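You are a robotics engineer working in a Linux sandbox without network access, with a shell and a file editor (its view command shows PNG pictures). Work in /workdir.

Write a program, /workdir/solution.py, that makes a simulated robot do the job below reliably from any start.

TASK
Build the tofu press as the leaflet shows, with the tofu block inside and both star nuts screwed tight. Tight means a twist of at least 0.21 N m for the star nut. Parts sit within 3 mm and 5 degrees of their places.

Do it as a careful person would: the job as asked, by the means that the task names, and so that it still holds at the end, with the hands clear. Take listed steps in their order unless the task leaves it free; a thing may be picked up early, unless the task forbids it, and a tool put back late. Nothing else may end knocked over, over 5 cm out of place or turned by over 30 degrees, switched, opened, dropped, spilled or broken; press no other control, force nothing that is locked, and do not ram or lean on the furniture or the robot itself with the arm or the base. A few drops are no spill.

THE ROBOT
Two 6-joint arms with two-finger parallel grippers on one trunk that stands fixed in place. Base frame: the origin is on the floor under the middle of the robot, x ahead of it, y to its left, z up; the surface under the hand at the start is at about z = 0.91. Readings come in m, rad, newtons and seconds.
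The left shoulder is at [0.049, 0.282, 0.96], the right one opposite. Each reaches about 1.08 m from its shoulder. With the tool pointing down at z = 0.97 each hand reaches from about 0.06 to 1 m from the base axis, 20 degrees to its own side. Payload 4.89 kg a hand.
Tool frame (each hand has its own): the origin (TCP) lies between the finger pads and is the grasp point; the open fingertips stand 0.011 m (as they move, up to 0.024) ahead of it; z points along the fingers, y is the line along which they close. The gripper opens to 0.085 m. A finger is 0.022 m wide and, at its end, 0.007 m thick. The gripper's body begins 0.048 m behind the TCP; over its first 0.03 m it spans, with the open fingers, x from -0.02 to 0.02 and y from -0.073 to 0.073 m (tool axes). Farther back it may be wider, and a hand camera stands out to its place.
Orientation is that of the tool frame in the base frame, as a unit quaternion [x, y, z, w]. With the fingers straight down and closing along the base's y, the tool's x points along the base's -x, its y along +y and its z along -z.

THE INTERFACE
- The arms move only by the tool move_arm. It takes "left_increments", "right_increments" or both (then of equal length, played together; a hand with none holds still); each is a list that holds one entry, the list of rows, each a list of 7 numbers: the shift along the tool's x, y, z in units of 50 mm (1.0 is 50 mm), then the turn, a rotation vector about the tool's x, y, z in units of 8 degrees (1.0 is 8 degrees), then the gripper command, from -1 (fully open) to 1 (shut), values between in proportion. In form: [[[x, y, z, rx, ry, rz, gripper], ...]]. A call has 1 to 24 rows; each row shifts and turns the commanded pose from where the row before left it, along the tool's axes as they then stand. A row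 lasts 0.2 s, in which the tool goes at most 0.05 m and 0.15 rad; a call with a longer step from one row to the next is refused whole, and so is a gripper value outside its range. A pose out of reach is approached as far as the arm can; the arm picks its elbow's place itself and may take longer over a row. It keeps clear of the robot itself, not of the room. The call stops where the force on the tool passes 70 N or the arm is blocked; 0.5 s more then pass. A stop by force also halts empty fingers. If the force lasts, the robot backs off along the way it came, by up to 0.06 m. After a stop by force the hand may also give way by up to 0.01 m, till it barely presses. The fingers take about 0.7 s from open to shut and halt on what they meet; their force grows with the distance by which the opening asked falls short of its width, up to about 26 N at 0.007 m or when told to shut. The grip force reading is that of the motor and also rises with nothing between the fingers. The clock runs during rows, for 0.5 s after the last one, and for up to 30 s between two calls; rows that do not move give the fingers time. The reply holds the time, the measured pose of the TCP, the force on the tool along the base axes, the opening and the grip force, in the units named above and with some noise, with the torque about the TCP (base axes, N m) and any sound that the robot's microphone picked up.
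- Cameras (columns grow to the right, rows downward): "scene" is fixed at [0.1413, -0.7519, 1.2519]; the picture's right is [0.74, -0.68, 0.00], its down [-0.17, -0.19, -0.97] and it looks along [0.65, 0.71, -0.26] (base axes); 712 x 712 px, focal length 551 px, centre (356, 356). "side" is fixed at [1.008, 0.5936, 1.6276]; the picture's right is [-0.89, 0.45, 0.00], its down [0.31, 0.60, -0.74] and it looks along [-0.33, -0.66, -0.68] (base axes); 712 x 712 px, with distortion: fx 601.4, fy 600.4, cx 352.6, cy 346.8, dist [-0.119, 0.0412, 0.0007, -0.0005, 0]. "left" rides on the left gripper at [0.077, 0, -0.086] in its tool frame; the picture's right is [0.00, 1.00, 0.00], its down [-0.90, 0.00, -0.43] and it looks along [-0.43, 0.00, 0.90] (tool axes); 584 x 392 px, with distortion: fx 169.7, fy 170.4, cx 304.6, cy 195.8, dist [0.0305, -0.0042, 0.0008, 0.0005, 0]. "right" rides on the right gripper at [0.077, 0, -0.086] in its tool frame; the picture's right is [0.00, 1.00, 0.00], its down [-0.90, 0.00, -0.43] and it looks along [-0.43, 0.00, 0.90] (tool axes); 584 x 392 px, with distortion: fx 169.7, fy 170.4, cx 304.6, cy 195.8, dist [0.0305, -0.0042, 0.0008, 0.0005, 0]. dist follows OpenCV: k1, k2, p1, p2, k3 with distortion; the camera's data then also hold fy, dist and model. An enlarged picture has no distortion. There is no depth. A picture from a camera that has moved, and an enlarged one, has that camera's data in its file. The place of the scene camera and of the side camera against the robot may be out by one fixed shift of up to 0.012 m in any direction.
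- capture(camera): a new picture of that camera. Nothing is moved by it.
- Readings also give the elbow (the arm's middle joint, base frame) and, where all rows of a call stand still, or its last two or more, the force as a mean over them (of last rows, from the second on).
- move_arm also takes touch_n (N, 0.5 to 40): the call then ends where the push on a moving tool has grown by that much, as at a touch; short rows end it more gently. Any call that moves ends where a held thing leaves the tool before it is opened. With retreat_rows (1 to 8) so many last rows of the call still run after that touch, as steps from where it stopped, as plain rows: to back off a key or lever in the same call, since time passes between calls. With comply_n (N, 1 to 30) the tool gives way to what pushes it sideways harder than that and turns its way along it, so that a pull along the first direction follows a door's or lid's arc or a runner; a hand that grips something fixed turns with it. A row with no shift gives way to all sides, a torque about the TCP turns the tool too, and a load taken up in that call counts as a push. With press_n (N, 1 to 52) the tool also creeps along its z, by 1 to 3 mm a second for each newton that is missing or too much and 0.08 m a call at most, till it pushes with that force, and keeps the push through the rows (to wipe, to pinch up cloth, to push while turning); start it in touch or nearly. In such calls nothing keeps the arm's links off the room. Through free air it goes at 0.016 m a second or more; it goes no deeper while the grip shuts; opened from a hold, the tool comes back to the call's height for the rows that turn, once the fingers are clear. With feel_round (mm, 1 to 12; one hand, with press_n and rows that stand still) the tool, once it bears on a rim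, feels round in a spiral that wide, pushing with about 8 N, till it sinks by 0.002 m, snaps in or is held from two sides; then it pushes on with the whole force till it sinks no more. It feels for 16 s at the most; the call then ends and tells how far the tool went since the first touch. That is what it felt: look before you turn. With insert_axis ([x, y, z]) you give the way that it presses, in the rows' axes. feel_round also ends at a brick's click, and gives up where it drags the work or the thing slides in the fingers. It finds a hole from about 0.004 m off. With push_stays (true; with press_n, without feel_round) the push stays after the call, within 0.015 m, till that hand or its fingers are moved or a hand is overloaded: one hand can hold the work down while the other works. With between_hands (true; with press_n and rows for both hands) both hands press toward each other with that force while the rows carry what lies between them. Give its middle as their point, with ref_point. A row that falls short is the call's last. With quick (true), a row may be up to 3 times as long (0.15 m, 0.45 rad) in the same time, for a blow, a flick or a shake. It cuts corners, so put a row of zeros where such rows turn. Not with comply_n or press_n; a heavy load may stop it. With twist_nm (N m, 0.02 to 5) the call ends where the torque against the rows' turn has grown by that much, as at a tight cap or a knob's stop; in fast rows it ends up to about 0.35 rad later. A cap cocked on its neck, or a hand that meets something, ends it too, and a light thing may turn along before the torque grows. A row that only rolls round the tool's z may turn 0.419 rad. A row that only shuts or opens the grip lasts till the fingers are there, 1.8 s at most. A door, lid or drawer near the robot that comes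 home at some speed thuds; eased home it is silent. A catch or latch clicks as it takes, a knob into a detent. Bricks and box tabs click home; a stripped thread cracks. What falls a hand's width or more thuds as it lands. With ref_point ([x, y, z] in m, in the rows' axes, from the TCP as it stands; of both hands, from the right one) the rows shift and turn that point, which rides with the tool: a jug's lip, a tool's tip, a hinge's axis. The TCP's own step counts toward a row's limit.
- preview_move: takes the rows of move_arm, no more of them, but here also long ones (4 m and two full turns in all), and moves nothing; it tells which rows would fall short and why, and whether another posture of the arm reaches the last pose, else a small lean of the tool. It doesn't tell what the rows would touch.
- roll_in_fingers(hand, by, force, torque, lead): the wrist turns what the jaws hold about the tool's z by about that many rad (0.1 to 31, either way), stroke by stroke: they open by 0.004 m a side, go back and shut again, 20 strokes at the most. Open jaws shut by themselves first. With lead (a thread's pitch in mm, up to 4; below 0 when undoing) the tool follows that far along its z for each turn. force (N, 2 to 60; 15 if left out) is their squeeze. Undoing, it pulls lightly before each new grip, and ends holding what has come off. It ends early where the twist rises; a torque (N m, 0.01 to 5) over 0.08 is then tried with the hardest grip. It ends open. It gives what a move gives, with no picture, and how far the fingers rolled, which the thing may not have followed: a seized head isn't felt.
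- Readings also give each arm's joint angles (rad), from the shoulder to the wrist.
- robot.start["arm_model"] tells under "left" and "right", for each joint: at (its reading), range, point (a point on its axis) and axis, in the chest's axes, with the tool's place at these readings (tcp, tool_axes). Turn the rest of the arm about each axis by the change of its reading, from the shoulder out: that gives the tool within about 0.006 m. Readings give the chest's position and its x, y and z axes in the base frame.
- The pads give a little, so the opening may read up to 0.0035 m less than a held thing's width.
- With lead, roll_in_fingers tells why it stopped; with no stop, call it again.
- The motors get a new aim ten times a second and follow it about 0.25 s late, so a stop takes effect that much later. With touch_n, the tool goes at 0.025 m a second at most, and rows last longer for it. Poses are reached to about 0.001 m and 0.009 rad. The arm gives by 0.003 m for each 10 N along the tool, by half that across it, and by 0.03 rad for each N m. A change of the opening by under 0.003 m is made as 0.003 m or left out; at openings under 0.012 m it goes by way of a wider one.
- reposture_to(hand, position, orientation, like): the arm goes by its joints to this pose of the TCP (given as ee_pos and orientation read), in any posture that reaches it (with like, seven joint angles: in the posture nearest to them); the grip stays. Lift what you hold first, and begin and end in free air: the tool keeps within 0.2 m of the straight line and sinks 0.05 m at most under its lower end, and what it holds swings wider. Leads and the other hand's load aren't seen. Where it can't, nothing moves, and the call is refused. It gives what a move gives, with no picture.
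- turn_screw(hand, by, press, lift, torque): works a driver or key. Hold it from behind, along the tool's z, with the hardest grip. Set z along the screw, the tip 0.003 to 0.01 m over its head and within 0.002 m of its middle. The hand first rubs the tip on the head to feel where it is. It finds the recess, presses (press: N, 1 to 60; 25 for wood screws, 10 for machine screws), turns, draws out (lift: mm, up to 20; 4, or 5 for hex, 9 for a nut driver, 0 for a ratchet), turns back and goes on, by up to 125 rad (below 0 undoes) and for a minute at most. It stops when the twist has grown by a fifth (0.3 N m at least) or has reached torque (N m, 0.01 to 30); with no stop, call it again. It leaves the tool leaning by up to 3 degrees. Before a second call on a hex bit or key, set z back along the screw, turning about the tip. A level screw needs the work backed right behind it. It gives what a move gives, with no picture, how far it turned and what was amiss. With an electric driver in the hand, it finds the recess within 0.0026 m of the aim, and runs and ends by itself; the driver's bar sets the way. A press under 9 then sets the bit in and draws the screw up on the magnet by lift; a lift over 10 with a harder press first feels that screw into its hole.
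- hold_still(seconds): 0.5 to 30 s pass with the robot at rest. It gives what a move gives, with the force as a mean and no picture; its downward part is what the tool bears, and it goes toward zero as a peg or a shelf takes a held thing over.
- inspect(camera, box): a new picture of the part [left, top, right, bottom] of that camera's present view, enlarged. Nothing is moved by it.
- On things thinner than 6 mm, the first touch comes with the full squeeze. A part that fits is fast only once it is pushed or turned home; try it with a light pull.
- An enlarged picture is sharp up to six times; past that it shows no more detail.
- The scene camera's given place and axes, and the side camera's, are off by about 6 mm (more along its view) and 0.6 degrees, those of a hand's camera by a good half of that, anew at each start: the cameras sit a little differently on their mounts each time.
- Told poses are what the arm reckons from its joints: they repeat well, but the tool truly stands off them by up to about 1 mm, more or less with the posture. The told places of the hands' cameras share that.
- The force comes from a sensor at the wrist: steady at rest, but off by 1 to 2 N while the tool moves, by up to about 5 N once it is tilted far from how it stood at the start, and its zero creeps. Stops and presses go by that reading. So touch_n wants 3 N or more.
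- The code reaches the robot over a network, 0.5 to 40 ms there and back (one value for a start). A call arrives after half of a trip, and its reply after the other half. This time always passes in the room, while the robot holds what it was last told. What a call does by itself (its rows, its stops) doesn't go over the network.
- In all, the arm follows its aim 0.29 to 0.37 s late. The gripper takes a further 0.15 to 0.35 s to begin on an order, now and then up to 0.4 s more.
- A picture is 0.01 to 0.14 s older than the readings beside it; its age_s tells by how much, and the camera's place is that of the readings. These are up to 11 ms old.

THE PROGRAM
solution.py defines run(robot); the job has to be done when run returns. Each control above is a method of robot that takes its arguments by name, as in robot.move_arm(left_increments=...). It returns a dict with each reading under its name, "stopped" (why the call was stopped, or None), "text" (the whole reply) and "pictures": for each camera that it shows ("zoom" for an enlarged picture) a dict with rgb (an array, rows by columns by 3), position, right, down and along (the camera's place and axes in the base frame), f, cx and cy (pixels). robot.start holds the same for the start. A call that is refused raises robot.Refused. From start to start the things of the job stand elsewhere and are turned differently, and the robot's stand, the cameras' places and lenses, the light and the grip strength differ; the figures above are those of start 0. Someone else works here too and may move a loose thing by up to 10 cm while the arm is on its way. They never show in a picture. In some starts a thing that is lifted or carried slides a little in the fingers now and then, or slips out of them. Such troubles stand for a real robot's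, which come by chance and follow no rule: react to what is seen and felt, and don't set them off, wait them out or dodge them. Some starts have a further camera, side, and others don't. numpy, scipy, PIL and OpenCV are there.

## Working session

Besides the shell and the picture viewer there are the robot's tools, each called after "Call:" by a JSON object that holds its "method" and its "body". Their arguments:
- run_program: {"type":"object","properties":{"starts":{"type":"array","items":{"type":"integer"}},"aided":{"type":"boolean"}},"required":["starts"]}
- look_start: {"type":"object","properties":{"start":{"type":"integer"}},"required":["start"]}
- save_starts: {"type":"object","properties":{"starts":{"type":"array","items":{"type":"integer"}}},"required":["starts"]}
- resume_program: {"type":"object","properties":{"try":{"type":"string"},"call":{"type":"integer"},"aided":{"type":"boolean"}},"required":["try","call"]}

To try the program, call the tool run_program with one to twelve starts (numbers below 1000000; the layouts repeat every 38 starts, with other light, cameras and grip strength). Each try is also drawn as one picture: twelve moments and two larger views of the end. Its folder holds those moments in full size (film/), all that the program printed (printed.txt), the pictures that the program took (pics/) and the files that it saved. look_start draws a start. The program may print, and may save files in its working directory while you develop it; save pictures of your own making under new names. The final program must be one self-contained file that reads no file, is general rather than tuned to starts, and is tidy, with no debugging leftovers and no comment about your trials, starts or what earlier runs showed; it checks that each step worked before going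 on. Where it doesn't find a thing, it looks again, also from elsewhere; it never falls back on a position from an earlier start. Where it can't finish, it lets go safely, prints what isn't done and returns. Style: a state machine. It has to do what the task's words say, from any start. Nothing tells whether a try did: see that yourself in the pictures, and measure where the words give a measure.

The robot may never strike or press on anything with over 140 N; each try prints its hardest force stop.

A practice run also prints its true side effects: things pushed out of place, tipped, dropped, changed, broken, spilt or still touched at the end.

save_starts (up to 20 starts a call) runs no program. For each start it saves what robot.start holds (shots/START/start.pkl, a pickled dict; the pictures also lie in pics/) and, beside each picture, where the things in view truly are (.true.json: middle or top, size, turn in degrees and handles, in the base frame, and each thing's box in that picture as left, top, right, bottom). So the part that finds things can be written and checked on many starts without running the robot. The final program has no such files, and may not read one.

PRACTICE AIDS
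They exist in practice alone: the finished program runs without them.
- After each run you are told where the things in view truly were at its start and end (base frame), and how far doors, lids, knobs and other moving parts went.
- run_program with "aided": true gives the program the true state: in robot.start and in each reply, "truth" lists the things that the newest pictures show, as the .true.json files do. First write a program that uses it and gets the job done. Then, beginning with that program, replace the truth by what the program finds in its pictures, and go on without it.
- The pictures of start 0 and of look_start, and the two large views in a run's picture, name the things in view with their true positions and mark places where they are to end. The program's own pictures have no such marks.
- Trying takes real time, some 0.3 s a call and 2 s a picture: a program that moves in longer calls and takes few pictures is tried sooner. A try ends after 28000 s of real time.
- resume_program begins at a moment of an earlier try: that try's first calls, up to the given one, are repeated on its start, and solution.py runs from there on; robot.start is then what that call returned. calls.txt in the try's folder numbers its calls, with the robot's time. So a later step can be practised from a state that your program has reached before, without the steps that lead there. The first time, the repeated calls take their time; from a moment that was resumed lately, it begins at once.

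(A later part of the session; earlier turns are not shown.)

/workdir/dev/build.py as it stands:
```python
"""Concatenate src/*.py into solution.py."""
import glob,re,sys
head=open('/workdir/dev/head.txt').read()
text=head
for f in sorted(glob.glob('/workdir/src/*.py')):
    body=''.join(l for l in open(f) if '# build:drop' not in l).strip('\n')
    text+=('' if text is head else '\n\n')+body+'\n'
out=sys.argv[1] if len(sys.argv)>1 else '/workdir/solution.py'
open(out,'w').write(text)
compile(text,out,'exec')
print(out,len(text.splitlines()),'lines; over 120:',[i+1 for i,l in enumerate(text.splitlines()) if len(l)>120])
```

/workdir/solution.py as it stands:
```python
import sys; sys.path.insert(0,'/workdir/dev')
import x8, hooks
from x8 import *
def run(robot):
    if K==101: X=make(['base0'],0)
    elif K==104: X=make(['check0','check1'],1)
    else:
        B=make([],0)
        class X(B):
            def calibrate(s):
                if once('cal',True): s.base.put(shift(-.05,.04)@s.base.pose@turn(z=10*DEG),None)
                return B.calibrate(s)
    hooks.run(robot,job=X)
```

Call:
{"method": "run_program", "body": {"starts": [101,104,103], "aided": true}}

```text
start 101: the program ran to its end; ended at 123 s after 53 calls; force stops 0; side effects: none; picture: runs/052_start101/film.png
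truly, at the start (base frame, m): press base middle [0.648, 0.053, 0.967], turned -141.0 degrees; long mould board middle [0.786, 0.23, 0.943], turned -130.0 degrees; short mould board middle [0.718, 0.287, 0.94], turned -130.0 degrees; long mould board middle [0.819, 0.202, 0.943], turned -130.0 degrees; short mould board middle [0.752, 0.258, 0.94], turned -130.0 degrees; drain grid middle [0.403, -0.172, 0.914], turned -126.0 degrees; tofu block middle [0.43, -0.006, 0.931], turned -141.0 degrees; pressing lid middle [0.504, -0.116, 0.926], turned -56.0 degrees; press bar middle [0.544, 0.133, 0.917], turned -134.0 degrees; star nut middle [0.372, -0.096, 0.921], turned -119.0 degrees; star nut middle [0.458, -0.258, 0.921], turned 146.0 degrees; measuring jug middle [0.764, -0.127, 0.982], turned -105.0 degrees; trivet middle [0.601, -0.29, 0.919], turned -135.0 degrees; tofu dish middle [0.43, -0.006, 0.915], turned -141.0 degrees; kitchen scale tare button middle [0.812, 0.043, 0.929], slid to -0.0 (shut 0.0, open 0.002); board rack middle [0.769, 0.244, 0.916], turned -130.0 degrees
truly, at the end (base frame, m): press base middle [0.648, 0.053, 0.967], turned -141.0 degrees; long mould board middle [0.785, 0.23, 0.943], turned -130.0 degrees; short mould board middle [0.718, 0.287, 0.94], turned -130.0 degrees; long mould board middle [0.669, 0.027, 0.952], turned -141.0 degrees; short mould board middle [0.752, 0.259, 0.94], turned -130.0 degrees; drain grid middle [0.403, -0.172, 0.914], turned -126.0 degrees; tofu block middle [0.43, -0.006, 0.931], turned -141.0 degrees; pressing lid middle [0.504, -0.116, 0.926], turned -56.0 degrees; press bar middle [0.544, 0.133, 0.917], turned -134.0 degrees; star nut middle [0.372, -0.096, 0.921], turned -119.0 degrees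; star nut middle [0.458, -0.258, 0.921], turned 146.0 degrees
truly, parts that move: kitchen scale tare button slides from 0 (shut) to 2 (open) mm: -0 at the start, -0 to -0 on the way, -0 at the end
carry: the press is not where it was
The press is built.

start 104: the program ran to its end; ended at 365 s after 120 calls; force stops 0; side effects: none; picture: runs/052_start104/film.png
truly, at the start (base frame, m): press base middle [0.752, 0.156, 0.967], turned -141.0 degrees; long mould board middle [0.918, 0.348, 0.943], turned -137.0 degrees; short mould board middle [0.859, 0.413, 0.94], turned -137.0 degrees; long mould board middle [0.948, 0.316, 0.943], turned -137.0 degrees; short mould board middle [0.888, 0.381, 0.94], turned -137.0 degrees; drain grid middle [0.571, -0.117, 0.914], turned 58.0 degrees; tofu block middle [0.547, 0.081, 0.931], turned -148.0 degrees; pressing lid middle [0.639, 0.014, 0.926], turned -148.0 degrees; press bar middle [0.654, 0.233, 0.917], turned 59.0 degrees; star nut middle [0.418, -0.036, 0.921], turned -93.0 degrees; star nut middle [0.515, -0.046, 0.921], turned 108.0 degrees; tofu dish middle [0.547, 0.081, 0.915], turned -148.0 degrees
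truly, at the end (base frame, m): press base middle [0.752, 0.156, 0.967], turned -141.0 degrees; long mould board middle [0.731, 0.182, 0.952], turned 39.0 degrees; short mould board middle [0.859, 0.413, 0.94], turned -137.0 degrees; long mould board middle [0.773, 0.13, 0.952], turned -141.0 degrees; short mould board middle [0.888, 0.381, 0.94], turned -137.0 degrees; drain grid middle [0.571, -0.117, 0.914], turned 58.0 degrees; tofu block middle [0.547, 0.081, 0.931], turned -148.0 degrees; pressing lid middle [0.639, 0.014, 0.926], turned -148.0 degrees; press bar middle [0.654, 0.233, 0.917], turned 59.0 degrees; star nut middle [0.418, -0.036, 0.921], turned -93.0 degrees; star nut middle [0.515, -0.046, 0.921], turned 108.0 degrees
truly, parts that move: kitchen scale tare button slides from 0 (shut) to 2 (open) mm: -0 at the start, -0 to -0 on the way, -0 at the end; dial turns from 0 (shut) to 355 (open) degrees: 0 at the start, 0 to 0 on the way, 0 at the end
check: test
carry: stopped in row 5 (left hand): the held thing left the tool; the commanded pose is now the measured one
fetch: stopped in row 4 (left hand): the held thing left the tool; the commanded pose is now the measured one
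check: test
The press is built.

start 103: the program ran to its end; ended at 133 s after 57 calls; force stops 0; side effects: none; picture: runs/052_start103/film.png
truly, at the start (base frame, m): press base middle [0.673, 0.019, 0.967], turned -139.0 degrees; long mould board middle [0.838, 0.207, 0.943], turned -130.0 degrees; short mould board middle [0.771, 0.264, 0.94], turned -130.0 degrees; long mould board middle [0.872, 0.179, 0.943], turned -130.0 degrees; short mould board middle [0.805, 0.236, 0.94], turned -130.0 degrees; drain grid middle [0.492, -0.258, 0.914], turned -135.0 degrees; tofu block middle [0.456, -0.05, 0.931], turned -139.0 degrees; pressing lid middle [0.565, -0.151, 0.926], turned -12.0 degrees; press bar middle [0.566, 0.094, 0.917], turned -140.0 degrees; star nut middle [0.373, -0.12, 0.921], turned -160.0 degrees; star nut middle [0.424, -0.182, 0.921], turned 42.0 degrees; tofu dish middle [0.456, -0.05, 0.915], turned -139.0 degrees; trivet middle [0.636, -0.325, 0.919], turned -135.0 degrees; measuring jug middle [0.799, -0.163, 0.982], turned -105.0 degrees; board rack middle [0.821, 0.221, 0.916], turned -130.0 degrees
truly, at the end (base frame, m): press base middle [0.673, 0.019, 0.967], turned -139.0 degrees; long mould board middle [0.839, 0.207, 0.943], turned -130.0 degrees; short mould board middle [0.771, 0.263, 0.94], turned -130.0 degrees; long mould board middle [0.695, -0.006, 0.952], turned -139.0 degrees; short mould board middle [0.805, 0.235, 0.94], turned -130.0 degrees; drain grid middle [0.492, -0.258, 0.914], turned -135.0 degrees; tofu block middle [0.456, -0.05, 0.931], turned -139.0 degrees; pressing lid middle [0.565, -0.151, 0.926], turned -12.0 degrees; press bar middle [0.566, 0.094, 0.917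], turned -140.0 degrees; star nut middle [0.373, -0.12, 0.921], turned -160.0 degrees; star nut middle [0.424, -0.182, 0.921], turned 42.0 degrees
truly, parts that move: kitchen scale tare button slides from 0 (shut) to 2 (open) mm: -0 at the start, -0 to -0 on the way, -0 at the end
survey: the views of the base do not agree
The press is built.
```

```bash
cd /workdir && python dev/build.py && cp solution.py keep/sol053.py && python -c "import solution" && wc solution.py && cat dev/head.txt && cat src/d_arm.py
```

```text
/workdir/solution.py 2147 lines; over 120: []
  2147  12964 106103 solution.py
"""Builds the tofu press: long boards, short boards, drain grid, tofu, lid, bar and two star nuts.

Every part is found by fitting a model of its edges to the pictures. A state machine fetches the parts in the
leaflet's order, measures how each one sits in the fingers, lowers it into place by touch and checks it in new
pictures. A part that has been moved or has slipped out is sought, set right and taken again.
"""

from b_parts import *  # build:drop


# ---------------------------------------------------------------------------
# The arms
# ---------------------------------------------------------------------------

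OPENING = 85 * MM
ROW_TIME = 0.2
ROW_SHIFT = 50 * MM
ROW_TURN = 8 * DEG
MAX_ROWS = 24
FAST, CARRY, SLOW, CREEP = 0.22, 0.14, 0.025, 0.008
TOUCH = 5
DEADBAND = np.r_[[0.7 * MM] * 3, [0.4 * DEG] * 3]
HEADROOM = COUNTER + 0.16
TRANSIT = HEADROOM + 0.06


class Trouble(Exception):
    """A step did not come out as it should; perhaps a thing is not where it was."""

    def __init__(self, message, thing=None):
        super().__init__(message)
        self.thing = thing


def downward(azimuth, tilt=0.0):
    """A tool pointing down with its x along the azimuth, the fingers leaning that way by the tilt."""
    return turn(z=azimuth) @ turn(x=math.pi) @ turn(y=tilt)


def fingertip(gap):
    """How far the fingertips stand ahead of the TCP at this opening."""
    return math.sqrt(0.0575 ** 2 - (gap / 2 - 0.0057) ** 2) - 0.033


@functools.lru_cache(maxsize=256)
def hand_shape(gap):
    """The bulk of the fingers, their links, the palm and the cameras in the tool frame."""
    shape = Shape()
    h, tip = gap / 2 / MM, fingertip(gap) / MM
    heel, knuckle = (h + 7, tip - 44), (h + 25, tip - 50.5)
    elbow = np.array([55, -63]) + gap / OPENING * np.array([7, -24])
    links = [((h + 8, tip - 15), (h + 14, tip - 46), 13.5), ((12.7, -77), heel, 19.5),
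             (knuckle, elbow, 13.5), (elbow, (30.6, -83), 13.5)]
    for side in (turn(), turn(z=math.pi)):
        shape.bulk((-11, 11), (h, h + 7.5), (tip - 38, tip), side)
        for start, end, depth in links:
            y, z = np.subtract(end, start)
            frame = side @ shift(0, start[0] * MM, start[1] * MM) @ turn(x=math.atan2(z, y))
            shape.bulk((-depth, depth), (-5, math.hypot(y, z) + 5), (-6.5, 6.5), frame)
    shape.bulk((-30, 30), (-42.5, 42.5), (-100, -65)).bulk((30, 40), (-20, 20), (-100, -65))
    shape.bulk((-40, 40), (-42.5, 42.5), (-260, -100))
    return shape.bulk((-60, -35), (-22, 22), (-110, -70)).bulk((35, 100), (-22, 22), (-115, -72))


def angle_about(axis, a, b):
    return math.atan2(np.cross(a, b) @ axis, a @ b - (a @ axis) * (b @ axis))


class Kinematics:
    """Closed-form joint angles of one arm, in the posture that it starts in."""

    def __init__(self, model, chest):
        used = [0, 1, 3, 4, 5, 6]
        self.start = np.array(model["at"])[used]
        self.range = np.array(model["range"])[used]
        self.point = np.array(model["point"])[used] + chest
        self.axis = unit(np.array(model["axis"])[used])
        self.tool = np.array(model["tool_axes"]).T
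        self.hand = (model["tcp"] + chest - self.point[4]) @ self.tool[:, 2]
        self.offset = (self.point[4] - self.point[0]) @ self.axis[1]
        self.link = (self.point[5] - self.point[4]) @ self.axis[4]
        self.upper, self.fore = (v - self.axis[1] * (v @ self.axis[1])
                                 for v in np.diff(self.point[1:4], axis=0))
        self.branch = np.sign(np.cross(self.tool[:, 2], self.axis[1]) @ self.axis[4])

    def _wrist(self, T):
        wrist = T[:3, 3] - self.hand * T[:3, 2] - self.point[0]
        swing = math.atan2(wrist[1], wrist[0]) - math.asin(np.clip(self.offset / norm(wrist[:2]), -1, 1))
        normal = np.array([-math.sin(swing), math.cos(swing), 0.0])
        fifth = self.branch * unit(np.cross(T[:3, 2], normal))
        wrist = wrist - self.link * fifth
        return wrist - normal * (wrist @ normal), normal, fifth

    def slack(self, T):
        """How much farther the arm could stretch at this pose; below zero it is out of reach."""
        return norm(self.upper) + norm(self.fore) - norm(self._wrist(T)[0])

    def _elbow(self, wrist, normal):
        a, b = norm(self.upper), norm(self.fore)
        d = min(norm(wrist), a + b)
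        rise = math.acos(np.clip((a * a + d * d - b * b) / (2 * a * d), -1, 1))
        return a * Rotation.from_rotvec(-rise * normal).apply(unit(wrist))

    def links(self, T):
        """The boxes of the upper arm, the forearm and the wrist with the tool at this pose."""
        wrist, normal, fifth = self._wrist(T)
        elbow, aside = self._elbow(wrist, normal), self.offset * normal
        boxes = []
        for a, b in ((aside, elbow + aside), (elbow, wrist), (wrist + aside, wrist + aside + self.link * fifth)):
            axes = np.stack([unit(b - a), normal, np.cross(unit(b - a), normal)], 1)
            boxes.append((pose(self.point[0] + (a + b) / 2, axes), np.array([norm(b - a) / 2, 0, 0]) + 55 * MM))
        return boxes

    def joints(self, T):
        wrist, normal, fifth = self._wrist(T)
        upper = self._elbow(wrist, normal)
        pairs = [(self.axis[1], normal), (self.upper, upper), (self.fore, wrist - upper),
                 (self.axis[4], fifth), (self.tool[:, 2], T[:3, 2]), (self.tool[:, 0], T[:3, 0])]
        R, change = np.eye(3), []
        for axis, (was, wanted) in zip(self.axis, pairs):
            change.append(angle_about(R @ axis, R @ was, wanted))
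            R = R @ turn(*axis * change[-1])[:3, :3]
        middle = self.range.mean(1)
        return middle + wrap(self.start + change - middle)

    def allows(self, T, slack=8 * MM):
        q = self.joints(T)
        room = np.minimum(q - self.range[:, 0], self.range[:, 1] - q)
        return self.slack(T) > slack and room.min() > 0.1 and abs(math.sin(q[4])) > 0.3

    def roll(self, T):
        """The last joint's angle, counted about the tool's z."""
        return self.joints(T)[5] * np.sign(self.axis[5] @ self.tool[:, 2])


class Arm:
    """Moves one arm along straight lines and keeps its latest readings."""

    def __init__(self, robot, side):
        self.robot, self.side = robot, side
        self.reading = robot.start
        self.kinematics = Kinematics(robot.start["arm_model"][side], np.array(robot.start["chest position"]))
        self.shoulder = self.kinematics.point[0]
        self.aim = self.pose
        self.opening = self.widest = OPENING

    def read(self, name):
        return np.array(self.reading[f"{self.side}_{name}"])

    @property
    def pose(self):
        return pose(self.read("ee_pos"), Rotation.from_quat(self.read("orientation")).as_matrix())

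    @property
    def gap(self):
        return float(self.read("finger_gap"))

    @property
    def boxes(self):
        return hand_shape(self.gap).boxes_at(self.pose) + self.kinematics.links(self.pose)

    def swings(self, T):
        """The poses that a held part may have come to from this one by swinging between the pads."""
        pads = self.pose @ shift(z=fingertip(self.gap) - 7 * MM)
        return [pads @ turn(y=angle * DEG) @ inv(pads) @ T for angle in range(-24, 25, 4)]

    def within_reach(self, T, slack=10 * MM):
        """The pose, drawn toward the shoulder as far as the arm needs."""
        for _ in range(3):
            lack = max(0.0, slack - self.kinematics.slack(T))
            T = shift(*unit((self.shoulder - T[:3, 3])[:2]) * lack * 1.05) @ T
        return T

    def path(self, start, goal, speed, spin=0.68):
        """Poses one row apart on the way to the goal; the wrist rolls the way that its joint allows."""
        kinematics = self.kinematics
        line = goal[:3, 3] - start[:3, 3]
        axis = np.cross(start[:3, 2], goal[:3, 2])
        lean = unit(axis) * math.atan2(norm(axis), start[:3, 2] @ goal[:3, 2])

        def leaning(s):
            return pose(start[:3, 3] + s * line, turn(*s * lean)[:3, :3] @ start[:3, :3])

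        rolls = np.unwrap([kinematics.roll(leaning(s)) for s in np.linspace(0, 1, 5)])
        roll = heading(inv(leaning(1.0)) @ goal)
        roll += 2 * math.pi * round((kinematics.roll(goal) - rolls[-1] - roll) / (2 * math.pi))
        count = math.ceil(max(norm(line) / speed, math.hypot(norm(lean), roll) / spin) / ROW_TIME - 1e-6)
        pace = np.r_[0.4, np.ones(count), 0.4] if count > 1 else np.ones(1)
        poses = [leaning(s) @ turn(z=s * roll) for s in np.cumsum(pace) / pace.sum()]
        least = min(kinematics.slack(start), kinematics.slack(goal), 10 * MM)
        return [self.within_reach(T, least) for T in poses[:-1]] + [goal]

    def play(self, poses, **options):
        """Send the poses as rows. Tells why the arm stopped early, if it did."""
        grip = 1 - 2 * self.opening / OPENING
        for k in range(0, len(poses), MAX_ROWS):
            rows, aim = [], self.aim
            for T in poses[k:k + MAX_ROWS]:
                step, aim = untwist(inv(aim) @ T), T
                rows.append([*(step[:3] / ROW_SHIFT).tolist(), *(step[3:] / ROW_TURN).tolist(), grip])
            self.reading = self.robot.move_arm(**{f"{self.side}_increments": [rows]}, **options)
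            error = untwist(inv(aim) @ self.pose)
            astray = norm(error[:3]) > 10 * MM or norm(error[3:]) > 4 * DEG
            stopped = self.reading["stopped"] or ("the arm fell short" if astray else None)
            slack = 0.0 if stopped or "press_n" in options else np.clip(0.7 * error, -DEADBAND, DEADBAND)
            self.aim = aim @ twist(error - slack)
            if stopped:
                return stopped
        return None

    def move(self, *goals, speed=FAST, spin=0.68):
        """Go through the goals in turn; anything that stops the arm is a trouble."""
        legs = zip((self.aim,) + goals, goals)
        stopped = self.play([T for start, goal in legs for T in self.path(start, goal, speed, spin)])
        if stopped:
            raise Trouble(stopped)

    def feel(self, goal, speed, force=TOUCH):
        """Go toward the goal till something is touched. Tells whether the arm was stopped."""
        return bool(self.play(self.path(self.aim, goal, speed, 0.15), touch_n=force))

    def lift(self, height, speed=FAST):
        if height > 0:
            self.move(self.within_reach(shift(z=height) @ self.aim, 3 * MM), speed=speed)

    def back(self, distance):
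        self.move(self.within_reach(self.aim @ shift(z=-distance), 3 * MM), speed=2 * SLOW)

    def travel(self, goal, level, speed=FAST):
        """Go up to the level, across, and down to the goal."""
        over = [self.within_reach(shift(z=max(0.0, level - T[2, 3])) @ T) for T in (self.aim, goal)]
        step = untwist(inv(self.aim) @ goal)
        near = norm((goal - self.aim)[:2, 3]) < 20 * MM and norm(step[3:]) < 15 * DEG
        self.move(*([] if near else over), goal, speed=speed)

    def settle(self, goal, points, tolerance):
        """Bring points that ride with the tool to where the goal puts them, as seen from above.

        The arm rounds off steps under a millimetre, so each try steps aside and comes back in one longer step.
        """
        wanted = apply(goal, points)
        for attempt in range(8):
            miss = np.linalg.norm((wanted - apply(self.pose, points))[:, :2], axis=1).max()
            if miss < tolerance * (1 + attempt / 8):
                return
            way = 0.3 + 1.7 * attempt
            aside = shift(5 * MM * math.cos(way), 5 * MM * math.sin(way), 3 * MM) @ turn(z=2 * DEG)
            stopped = self.play([about(wanted.mean(0), aside) @ goal, goal])
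            if stopped:
                raise Trouble(stopped)

    def grip(self, opening):
        self.opening = float(np.clip(opening, 0.0, OPENING))
        self.play([self.aim])

    def release(self, by):
        """Open the fingers by so much, or as far as they have room."""
        self.grip(min(self.gap + by, self.widest))

    def call(self, control, **arguments):
        """Run one of the robot's own routines with this hand. Tells why it stopped early, if it did."""
        self.reading = getattr(self.robot, control)(hand=self.side, **arguments)
        self.aim, self.opening = self.pose, self.gap
        return self.reading["stopped"]
```

Call:
{"method": "run_program", "body": {"starts": [106,107,108,109,110,111,112,113,114,115,116,117]}}

```text
start 106: the program ran to its end; ended at 748 s after 278 calls; force stops 0; side effects: none; picture: runs/053_start106/film.png
truly, at the start (base frame, m): press base middle [0.705, -0.107, 0.967], turned -130.0 degrees; long mould board middle [0.894, 0.097, 0.943], turned -120.0 degrees; short mould board middle [0.818, 0.141, 0.94], turned -120.0 degrees; long mould board middle [0.932, 0.075, 0.943], turned -120.0 degrees; short mould board middle [0.856, 0.119, 0.94], turned -120.0 degrees; drain grid middle [0.526, -0.35, 0.914], turned -76.0 degrees; tofu block middle [0.512, -0.184, 0.931], turned -146.0 degrees; pressing lid middle [0.606, -0.266, 0.926], turned 99.0 degrees; press bar middle [0.638, 0.016, 0.917], turned -145.0 degrees; star nut middle [0.436, -0.3, 0.921], turned -152.0 degrees; star nut middle [0.41, -0.225, 0.921], turned 170.0 degrees; tofu dish middle [0.512, -0.184, 0.915], turned -146.0 degrees; trivet middle [0.672, -0.431, 0.919], turned -135.0 degrees; measuring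 jug middle [0.834, -0.269, 0.982], turned -105.0 degrees
truly, at the end (base frame, m): press base middle [0.704, -0.106, 0.967], turned -131.0 degrees; long mould board middle [0.679, -0.084, 0.952], turned -131.0 degrees; short mould board middle [0.672, -0.144, 0.955], turned 138.0 degrees; long mould board middle [0.73, -0.129, 0.952], turned -131.0 degrees; short mould board middle [0.738, -0.069, 0.955], turned 138.0 degrees; drain grid middle [0.705, -0.105, 0.934], turned -131.0 degrees; tofu block middle [0.704, -0.106, 0.955], turned -131.0 degrees; pressing lid middle [0.705, -0.106, 0.988], turned 48.0 degrees; press bar middle [0.705, -0.106, 1.011], turned -131.0 degrees; star nut middle [0.761, -0.042, 1.029], turned -114.0 degrees; star nut middle [0.647, -0.171, 1.029], turned -116.0 degrees
truly, parts that move: kitchen scale tare button slides from 0 (shut) to 2 (open) mm: -0 at the start, -0 to -0 on the way, -0 at the end
fetch: the drain grid is not where it was
The press is built.

start 107: the program ran to its end; ended at 708 s after 269 calls; force stops 0; side effects: none; picture: runs/053_start107/film.png
truly, at the start (base frame, m): press base middle [0.636, -0.051, 0.967], turned -134.0 degrees; long mould board middle [0.804, 0.145, 0.943], turned -147.0 degrees; short mould board middle [0.757, 0.219, 0.94], turned -147.0 degrees; long mould board middle [0.828, 0.109, 0.943], turned -147.0 degrees; short mould board middle [0.781, 0.182, 0.94], turned -147.0 degrees; drain grid middle [0.468, -0.251, 0.914], turned -133.0 degrees; tofu block middle [0.408, -0.101, 0.931], turned -144.0 degrees; pressing lid middle [0.539, -0.192, 0.926], turned 129.0 degrees; press bar middle [0.56, 0.07, 0.917], turned -129.0 degrees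; star nut middle [0.443, -0.342, 0.921], turned 60.0 degrees; star nut middle [0.369, -0.214, 0.921], turned 60.0 degrees; trivet middle [0.601, -0.361, 0.919], turned -135.0 degrees; tofu dish middle [0.408, -0.101, 0.915], turned -144.0 degrees; measuring jug middle [0.764, -0.198, 0.982], turned -105.0 degrees
truly, at the end (base frame, m): press base middle [0.637, -0.051, 0.967], turned -133.0 degrees; long mould board middle [0.612, -0.027, 0.952], turned -133.0 degrees; short mould board middle [0.602, -0.087, 0.955], turned 137.0 degrees; long mould board middle [0.661, -0.074, 0.952], turned -133.0 degrees; short mould board middle [0.671, -0.014, 0.955], turned 137.0 degrees; drain grid middle [0.637, -0.052, 0.934], turned -133.0 degrees; tofu block middle [0.637, -0.052, 0.955], turned -134.0 degrees; pressing lid middle [0.636, -0.051, 0.988], turned -133.0 degrees; press bar middle [0.637, -0.051, 1.011], turned -133.0 degrees; star nut middle [0.696, 0.011, 1.029], turned 122.0 degrees; star nut middle [0.577, -0.113, 1.029], turned 125.0 degrees
truly, parts that move: kitchen scale tare button slides from 0 (shut) to 2 (open) mm: -0 at the start, -0 to -0 on the way, -0 at the end
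The press is built.

start 108: the program ran to its end; ended at 1332 s after 424 calls; force stops 0; side effects: none; picture: runs/053_start108/film.png
truly, at the start (base frame, m): press base middle [0.713, 0.048, 0.967], turned -135.0 degrees; long mould board middle [0.86, 0.222, 0.943], turned -138.0 degrees; short mould board middle [0.801, 0.288, 0.94], turned -138.0 degrees; long mould board middle [0.889, 0.189, 0.943], turned -138.0 degrees; short mould board middle [0.831, 0.255, 0.94], turned -138.0 degrees; drain grid middle [0.522, -0.219, 0.914], turned 61.0 degrees; tofu block middle [0.49, -0.03, 0.931], turned -134.0 degrees; pressing lid middle [0.577, -0.081, 0.926], turned -124.0 degrees; press bar middle [0.624, 0.107, 0.917], turned -139.0 degrees; star nut middle [0.476, -0.157, 0.921], turned 54.0 degrees; star nut middle [0.384, -0.134, 0.921], turned -104.0 degrees; tofu dish middle [0.49, -0.03, 0.915], turned -134.0 degrees
truly, at the end (base frame, m): press base middle [0.713, 0.05, 0.967], turned -136.0 degrees; long mould board middle [0.689, 0.074, 0.952], turned -136.0 degrees; short mould board middle [0.677, 0.015, 0.955], turned 134.0 degrees; long mould board middle [0.736, 0.025, 0.952], turned -136.0 degrees; short mould board middle [0.748, 0.085, 0.955], turned 134.0 degrees; drain grid middle [0.713, 0.05, 0.934], turned 44.0 degrees; tofu block middle [0.713, 0.049, 0.955], turned -136.0 degrees; pressing lid middle [0.713, 0.05, 0.988], turned -135.0 degrees; press bar middle [0.713, 0.05, 1.011], turned 45.0 degrees; star nut middle [0.774, 0.11, 1.029], turned 122.0 degrees; star nut middle [0.652, -0.011, 1.029], turned -61.0 degrees
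truly, parts that move: kitchen scale tare button slides from 0 (shut) to 2 (open) mm: -0 at the start, -0 to -0 on the way, -0 at the end; dial turns from 0 (shut) to 355 (open) degrees: 0 at the start, 0 to 0 on the way, 0 at the end
fetch: the short board is not where it was
carry: stopped in row 16 (left hand): the held thing left the tool; the commanded pose is now the measured one
carry: stopped in row 4 (right hand): the held thing left the tool; the commanded pose is now the measured one
carry: stopped in row 6 (right hand): the held thing left the tool; the commanded pose is now the measured one
fetch: the star nut is not where it was
The press is built.

start 109: the program ran to its end; ended at 1951 s after 853 calls; force stops 0; side effects: none; picture: runs/053_start109/film.png
truly, at the start (base frame, m): press base middle [0.608, -0.014, 0.967], turned 46.0 degrees; long mould board middle [0.755, 0.133, 0.943], turned -133.0 degrees; short mould board middle [0.691, 0.194, 0.94], turned -133.0 degrees; long mould board middle [0.787, 0.103, 0.943], turned -133.0 degrees; short mould board middle [0.723, 0.164, 0.94], turned -133.0 degrees; drain grid middle [0.391, -0.247, 0.914], turned -151.0 degrees; tofu block middle [0.395, -0.04, 0.931], turned -131.0 degrees; pressing lid middle [0.462, -0.141, 0.926], turned -37.0 degrees; press bar middle [0.515, 0.108, 0.917], turned -135.0 degrees; star nut middle [0.357, -0.146, 0.921], turned 142.0 degrees; star nut middle [0.291, -0.166, 0.921], turned 150.0 degrees; tofu dish middle [0.395, -0.04, 0.915], turned -131.0 degrees; trivet middle [0.566, -0.325, 0.919], turned -135.0 degrees; measuring jug middle [0.728, -0.162, 0.982], turned -105.0 degrees; board rack middle [0.739, 0.149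, 0.916], turned -133.0 degrees; kitchen scale tare button middle [0.777, 0.008, 0.929], slid to -0.0 (shut 0.0, open 0.002)
truly, at the end (base frame, m): press base middle [0.609, -0.014, 0.967], turned 45.0 degrees; long mould board middle [0.585, 0.011, 0.952], turned -135.0 degrees; short mould board middle [0.574, -0.049, 0.955], turned 135.0 degrees; long mould board middle [0.633, -0.037, 0.952], turned -135.0 degrees; short mould board middle [0.645, 0.022, 0.955], turned 135.0 degrees; drain grid middle [0.61, -0.013, 0.934], turned -135.0 degrees; tofu block middle [0.608, -0.013, 0.955], turned -136.0 degrees; pressing lid middle [0.609, -0.014, 0.988], turned 45.0 degrees; press bar middle [0.609, -0.014, 1.011], turned -135.0 degrees; star nut middle [0.67, 0.047, 1.029], turned -115.0 degrees; star nut middle [0.549, -0.075, 1.029], turned -116.0 degrees
truly, parts that move: kitchen scale tare button slides from 0 (shut) to 2 (open) mm: -0 at the start, -0 to -0 on the way, -0 at the end; dial turns from 0 (shut) to 355 (open) degrees: 0 at the start, 0 to 0 on the way, 0 at the end
insert: stopped in row 5 (right hand): the held thing left the tool; the commanded pose is now the measured one
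insert: the short board does not go in
insert: the short board does not go in
insert: the short board does not go in
set_down: stopped in row 18 (right hand): the held thing left the tool; the commanded pose is now the measured one
insert: the short board does not go in
insert: the short board does not go in
insert: the short board does not go in
insert: the short board does not go in
insert: the short board does not go in
fetch: the rack is not where it was
fetch: stopped in row 5 (left hand): the held thing left the tool; the commanded pose is now the measured one
The press is built.

start 110: the program ran to its end; ended at 677 s after 261 calls; force stops 0; side effects: none; picture: runs/053_start110/film.png
truly, at the start (base frame, m): press base middle [0.701, -0.093, 0.967], turned -133.0 degrees; long mould board middle [0.883, 0.076, 0.943], turned -138.0 degrees; short mould board middle [0.825, 0.142, 0.94], turned -138.0 degrees; long mould board middle [0.912, 0.043, 0.943], turned -138.0 degrees; short mould board middle [0.854, 0.109, 0.94], turned -138.0 degrees; drain grid middle [0.506, -0.368, 0.914], turned -124.0 degrees; tofu block middle [0.521, -0.179, 0.931], turned -152.0 degrees; pressing lid middle [0.607, -0.245, 0.926], turned -147.0 degrees; press bar middle [0.637, 0.009, 0.917], turned -126.0 degrees; star nut middle [0.376, -0.271, 0.921], turned 8.0 degrees; star nut middle [0.427, -0.306, 0.921], turned -121.0 degrees; tofu dish middle [0.521, -0.179, 0.915], turned -152.0 degrees; board rack middle [0.868, 0.093, 0.916], turned -138.0 degrees
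truly, at the end (base frame, m): press base middle [0.698, -0.091, 0.967], turned -134.0 degrees; long mould board middle [0.673, -0.068, 0.952], turned -134.0 degrees; short mould board middle [0.663, -0.128, 0.955], turned 136.0 degrees; long mould board middle [0.723, -0.115, 0.952], turned -134.0 degrees; short mould board middle [0.733, -0.055, 0.955], turned 136.0 degrees; drain grid middle [0.698, -0.091, 0.934], turned -133.0 degrees; tofu block middle [0.698, -0.092, 0.955], turned -134.0 degrees; pressing lid middle [0.698, -0.092, 0.988], turned -134.0 degrees; press bar middle [0.698, -0.091, 1.011], turned -134.0 degrees; star nut middle [0.639, -0.154, 1.029], turned 67.0 degrees; star nut middle [0.758, -0.029, 1.029], turned -58.0 degrees
truly, parts that move: kitchen scale tare button slides from 0 (shut) to 2 (open) mm: -0 at the start, -0 to -0 on the way, -0 at the end
The press is built.

start 111: the program ran to its end; ended at 759 s after 282 calls; force stops 0; side effects: none; picture: runs/053_start111/film.png
truly, at the start (base frame, m): press base middle [0.745, 0.088, 0.967], turned -131.0 degrees; long mould board middle [0.92, 0.257, 0.943], turned -137.0 degrees; short mould board middle [0.86, 0.322, 0.94], turned -137.0 degrees; long mould board middle [0.95, 0.225, 0.943], turned -137.0 degrees; short mould board middle [0.89, 0.289, 0.94], turned -137.0 degrees; drain grid middle [0.526, -0.183, 0.914], turned 139.0 degrees; tofu block middle [0.508, -0.029, 0.931], turned -128.0 degrees; pressing lid middle [0.636, -0.051, 0.926], turned -151.0 degrees; press bar middle [0.677, 0.192, 0.917], turned 58.0 degrees; star nut middle [0.392, -0.073, 0.921], turned -13.0 degrees; star nut middle [0.588, -0.147, 0.921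], turned 148.0 degrees; tofu dish middle [0.508, -0.029, 0.915], turned -128.0 degrees; trivet middle [0.707, -0.255, 0.919], turned -135.0 degrees
truly, at the end (base frame, m): press base middle [0.746, 0.089, 0.967], turned -131.0 degrees; long mould board middle [0.72, 0.112, 0.952], turned -131.0 degrees; short mould board middle [0.712, 0.051, 0.955], turned 139.0 degrees; long mould board middle [0.771, 0.067, 0.952], turned -131.0 degrees; short mould board middle [0.779, 0.127, 0.955], turned 139.0 degrees; drain grid middle [0.746, 0.09, 0.934], turned -132.0 degrees; tofu block middle [0.746, 0.09, 0.955], turned -132.0 degrees; pressing lid middle [0.746, 0.089, 0.988], turned -131.0 degrees; press bar middle [0.745, 0.089, 1.011], turned 49.0 degrees; star nut middle [0.689, 0.024, 1.029], turned 68.0 degrees; star nut middle [0.803, 0.153, 1.029], turned -114.0 degrees
truly, parts that move: kitchen scale tare button slides from 0 (shut) to 2 (open) mm: -0 at the start, -0 to -0 on the way, -0 at the end
fetch: the tofu gave way in the fingers
The press is built.

start 112: the program ran to its end; ended at 764 s after 290 calls; force stops 0; side effects: none; picture: runs/053_start112/film.png
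truly, at the start (base frame, m): press base middle [0.769, 0.062, 0.967], turned -134.0 degrees; long mould board middle [0.914, 0.22, 0.943], turned -135.0 degrees; short mould board middle [0.851, 0.282, 0.94], turned -135.0 degrees; long mould board middle [0.945, 0.189, 0.943], turned -135.0 degrees; short mould board middle [0.883, 0.251, 0.94], turned -135.0 degrees; drain grid middle [0.56, -0.2, 0.914], turned -10.0 degrees; tofu block middle [0.594, -0.042, 0.931], turned -142.0 degrees; pressing lid middle [0.682, -0.143, 0.926], turned -123.0 degrees; press bar middle [0.69, 0.157, 0.917], turned -137.0 degrees; star nut middle [0.472, -0.15, 0.921], turned -31.0 degrees; star nut middle [0.488, -0.088, 0.921], turned -139.0 degrees; tofu dish middle [0.594, -0.042, 0.915], turned -142.0 degrees
truly, at the end (base frame, m): press base middle [0.769, 0.063, 0.967], turned -133.0 degrees; long mould board middle [0.744, 0.087, 0.952], turned -133.0 degrees; short mould board middle [0.735, 0.027, 0.955], turned 137.0 degrees; long mould board middle [0.794, 0.041, 0.952], turned -133.0 degrees; short mould board middle [0.803, 0.101, 0.955], turned 138.0 degrees; drain grid middle [0.769, 0.064, 0.934], turned 47.0 degrees; tofu block middle [0.769, 0.065, 0.955], turned -132.0 degrees; pressing lid middle [0.769, 0.065, 0.988], turned -132.0 degrees; press bar middle [0.769, 0.064, 1.011], turned -133.0 degrees; star nut middle [0.711, 0.0, 1.029], turned 66.0 degrees; star nut middle [0.828, 0.127, 1.029], turned -54.0 degrees
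truly, parts that move: kitchen scale tare button slides from 0 (shut) to 2 (open) mm: -0 at the start, -0 to -0 on the way, -0 at the end
fetch: stopped in row 3 (left hand): the held thing left the tool; the commanded pose is now the measured one
check: the tofu does not sit in its place
The press is built.

start 113: the program ran to its end; ended at 849 s after 313 calls; force stops 0; side effects: none; picture: runs/053_start113/film.png
truly, at the start (base frame, m): press base middle [0.748, -0.075, 0.967], turned -132.0 degrees; long mould board middle [0.925, 0.153, 0.943], turned -113.0 degrees; short mould board middle [0.844, 0.187, 0.94], turned -113.0 degrees; long mould board middle [0.965, 0.135, 0.943], turned -113.0 degrees; short mould board middle [0.884, 0.17, 0.94], turned -113.0 degrees; drain grid middle [0.535, -0.345, 0.914], turned -75.0 degrees; tofu block middle [0.528, -0.134, 0.931], turned -129.0 degrees; pressing lid middle [0.618, -0.243, 0.926], turned 180.0 degrees; press bar middle [0.64, 0.017, 0.917], turned -143.0 degrees; star nut middle [0.434, -0.191, 0.921], turned -100.0 degrees; star nut middle [0.476, -0.242, 0.921], turned 101.0 degrees; tofu dish middle [0.528, -0.134, 0.915], turned -129.0 degrees; trivet middle [0.707, -0.396, 0.919], turned -135.0 degrees; measuring jug middle [0.87, -0.233, 0.982], turned -105.0 degrees
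truly, at the end (base frame, m): press base middle [0.736, -0.08, 0.967], turned -133.0 degrees; long mould board middle [0.761, -0.102, 0.952], turned 47.0 degrees; short mould board middle [0.702, -0.116, 0.955], turned 137.0 degrees; long mould board middle [0.711, -0.056, 0.952], turned -133.0 degrees; short mould board middle [0.77, -0.042, 0.955], turned 137.0 degrees; drain grid middle [0.736, -0.079, 0.934], turned -133.0 degrees; tofu block middle [0.736, -0.08, 0.955], turned -133.0 degrees; pressing lid middle [0.737, -0.079, 0.988], turned -133.0 degrees; press bar middle [0.735, -0.08, 1.011], turned -133.0 degrees; star nut middle [0.677, -0.143, 1.029], turned -55.0 degrees; star nut middle [0.794, -0.017, 1.029], turned -177.0 degrees
truly, parts that move: kitchen scale tare button slides from 0 (shut) to 2 (open) mm: -0 at the start, -0 to -0 on the way, -0 at the end; dial turns from 0 (shut) to 355 (open) degrees: 0 at the start, 0 to 0 on the way, 0 at the end
carry: stopped in row 5 (left hand): the held thing left the tool; the commanded pose is now the measured one
The press is built.

start 114: the program ran to its end; ended at 906 s after 451 calls; force stops 0; side effects: none; picture: runs/053_start114/film.png
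truly, at the start (base frame, m): press base middle [0.752, -0.055, 0.967], turned -142.0 degrees; long mould board middle [0.916, 0.116, 0.943], turned -143.0 degrees; short mould board middle [0.863, 0.186, 0.94], turned -143.0 degrees; long mould board middle [0.943, 0.081, 0.943], turned -143.0 degrees; short mould board middle [0.89, 0.151, 0.94], turned -143.0 degrees; drain grid middle [0.546, -0.325, 0.914], turned -71.0 degrees; tofu block middle [0.534, -0.16, 0.931], turned -112.0 degrees; pressing lid middle [0.628, -0.234, 0.926], turned 133.0 degrees; press bar middle [0.634, 0.017, 0.917], turned -130.0 degrees; star nut middle [0.464, -0.27, 0.921], turned -90.0 degrees; star nut middle [0.393, -0.21, 0.921], turned 48.0 degrees; tofu dish middle [0.534, -0.16, 0.915], turned -112.0 degrees
truly, at the end (base frame, m): press base middle [0.733, -0.069, 0.967], turned -142.0 degrees; long mould board middle [0.712, -0.042, 0.952], turned -142.0 degrees; short mould board middle [0.693, -0.099, 0.955], turned 128.0 degrees; long mould board middle [0.754, -0.095, 0.952], turned -142.0 degrees; short mould board middle [0.772, -0.037, 0.955], turned 128.0 degrees; drain grid middle [0.733, -0.068, 0.934], turned 38.0 degrees; tofu block middle [0.734, -0.068, 0.955], turned -141.0 degrees; pressing lid middle [0.733, -0.068, 0.988], turned -141.0 degrees; press bar middle [0.732, -0.069, 1.011], turned -142.0 degrees; star nut middle [0.8, -0.015, 1.029], turned -6.0 degrees; star nut middle [0.666, -0.122, 1.029], turned 113.0 degrees
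truly, parts that move: kitchen scale tare button slides from 0 (shut) to 2 (open) mm: -0 at the start, -0 to -0 on the way, -0 at the end
insert: the long board does not go in
insert: the long board does not go in
The press is built.

start 115: the program ran to its end; ended at 781 s after 286 calls; force stops 0; side effects: none; picture: runs/053_start115/film.png
truly, at the start (base frame, m): press base middle [0.69, 0.046, 0.967], turned -140.0 degrees; long mould board middle [0.846, 0.215, 0.943], turned -153.0 degrees; short mould board middle [0.806, 0.294, 0.94], turned -153.0 degrees; long mould board middle [0.865, 0.176, 0.943], turned -153.0 degrees; short mould board middle [0.826, 0.254, 0.94], turned -153.0 degrees; drain grid middle [0.436, -0.17, 0.914], turned -174.0 degrees; tofu block middle [0.489, -0.037, 0.931], turned -120.0 degrees; pressing lid middle [0.606, -0.131, 0.926], turned 58.0 degrees; press bar middle [0.603, 0.106, 0.917], turned -134.0 degrees; star nut middle [0.367, -0.106, 0.921], turned 61.0 degrees; star nut middle [0.55, -0.207, 0.921], turned -153.0 degrees; tofu dish middle [0.489, -0.037, 0.915], turned -120.0 degrees
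truly, at the end (base frame, m): press base middle [0.689, 0.046, 0.967], turned -140.0 degrees; long mould board middle [0.667, 0.072, 0.952], turned -140.0 degrees; short mould board middle [0.65, 0.014, 0.955], turned 130.0 degrees; long mould board middle [0.711, 0.02, 0.952], turned -140.0 degrees; short mould board middle [0.727, 0.079, 0.955], turned 130.0 degrees; drain grid middle [0.689, 0.046, 0.934], turned -141.0 degrees; tofu block middle [0.689, 0.046, 0.955], turned -140.0 degrees; pressing lid middle [0.689, 0.046, 0.988], turned 40.0 degrees; press bar middle [0.689, 0.046, 1.011], turned -140.0 degrees; star nut middle [0.624, -0.009, 1.029], turned 119.0 degrees; star nut middle [0.755, 0.102, 1.029], turned -61.0 degrees
truly, parts that move: kitchen scale tare button slides from 0 (shut) to 2 (open) mm: -0 at the start, -0 to -0 on the way, -0 at the end
carry: stopped in row 9 (left hand): the held thing left the tool; the commanded pose is now the measured one
The press is built.

start 116: the program ran to its end; ended at 842 s after 293 calls; force stops 0; side effects: none; picture: runs/053_start116/film.png
truly, at the start (base frame, m): press base middle [0.72, 0.055, 0.967], turned -138.0 degrees; long mould board middle [0.863, 0.237, 0.943], turned -148.0 degrees; short mould board middle [0.817, 0.312, 0.94], turned -148.0 degrees; long mould board middle [0.886, 0.2, 0.943], turned -148.0 degrees; short mould board middle [0.84, 0.275, 0.94], turned -148.0 degrees; drain grid middle [0.485, -0.206, 0.914], turned -126.0 degrees; tofu block middle [0.516, -0.049, 0.931], turned -132.0 degrees; pressing lid middle [0.607, -0.126, 0.926], turned -56.0 degrees; press bar middle [0.657, 0.151, 0.917], turned -132.0 degrees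; star nut middle [0.428, -0.152, 0.921], turned 153.0 degrees; star nut middle [0.517, -0.266, 0.921], turned 136.0 degrees; tofu dish middle [0.516, -0.049, 0.915], turned -132.0 degrees
truly, at the end (base frame, m): press base middle [0.719, 0.057, 0.967], turned -138.0 degrees; long mould board middle [0.696, 0.082, 0.952], turned -138.0 degrees; short mould board middle [0.681, 0.024, 0.955], turned 132.0 degrees; long mould board middle [0.742, 0.032, 0.952], turned -138.0 degrees; short mould board middle [0.757, 0.091, 0.955], turned 132.0 degrees; drain grid middle [0.72, 0.057, 0.934], turned -139.0 degrees; tofu block middle [0.718, 0.057, 0.955], turned -138.0 degrees; pressing lid middle [0.719, 0.058, 0.988], turned 42.0 degrees; press bar middle [0.719, 0.057, 1.011], turned -138.0 degrees; star nut middle [0.655, -0.001, 1.029], turned -118.0 degrees; star nut middle [0.783, 0.114, 1.029], turned -120.0 degrees
truly, parts that move: kitchen scale tare button slides from 0 (shut) to 2 (open) mm: -0 at the start, -0 to -0 on the way, -0 at the end
fetch: the lid is not where it was
The press is built.

start 117: the program ran to its end; ended at 772 s after 290 calls; force stops 0; side effects: none; picture: runs/053_start117/film.png
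truly, at the start (base frame, m): press base middle [0.757, -0.072, 0.967], turned -139.0 degrees; long mould board middle [0.921, 0.121, 0.943], turned -134.0 degrees; short mould board middle [0.857, 0.182, 0.94], turned -134.0 degrees; long mould board middle [0.953, 0.091, 0.943], turned -134.0 degrees; short mould board middle [0.889, 0.151, 0.94], turned -134.0 degrees; drain grid middle [0.593, -0.305, 0.914], turned -148.0 degrees; tofu block middle [0.534, -0.131, 0.931], turned -135.0 degrees; pressing lid middle [0.662, -0.209, 0.926], turned 126.0 degrees; press bar middle [0.669, 0.016, 0.917], turned -135.0 degrees; star nut middle [0.454, -0.263, 0.921], turned 106.0 degrees; star nut middle [0.507, -0.236, 0.921], turned 134.0 degrees; tofu dish middle [0.534, -0.131, 0.915], turned -135.0 degrees; trivet middle [0.707, -0.396, 0.919], turned -135.0 degrees; measuring jug middle [0.87, -0.233, 0.982], turned -105.0 degrees
truly, at the end (base frame, m): press base middle [0.737, -0.084, 0.967], turned -139.0 degrees; long mould board middle [0.715, -0.058, 0.952], turned -139.0 degrees; short mould board middle [0.699, -0.117, 0.955], turned 131.0 degrees; long mould board middle [0.76, -0.11, 0.952], turned -139.0 degrees; short mould board middle [0.775, -0.051, 0.955], turned 131.0 degrees; drain grid middle [0.738, -0.084, 0.934], turned -139.0 degrees; tofu block middle [0.739, -0.083, 0.955], turned -139.0 degrees; pressing lid middle [0.739, -0.083, 0.988], turned -139.0 degrees; press bar middle [0.737, -0.085, 1.011], turned -139.0 degrees; star nut middle [0.672, -0.141, 1.029], turned 172.0 degrees; star nut middle [0.803, -0.028, 1.029], turned 179.0 degrees
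truly, parts that move: kitchen scale tare button slides from 0 (shut) to 2 (open) mm: -0 at the start, -0 to -0 on the way, -0 at the end
The press is built.
```

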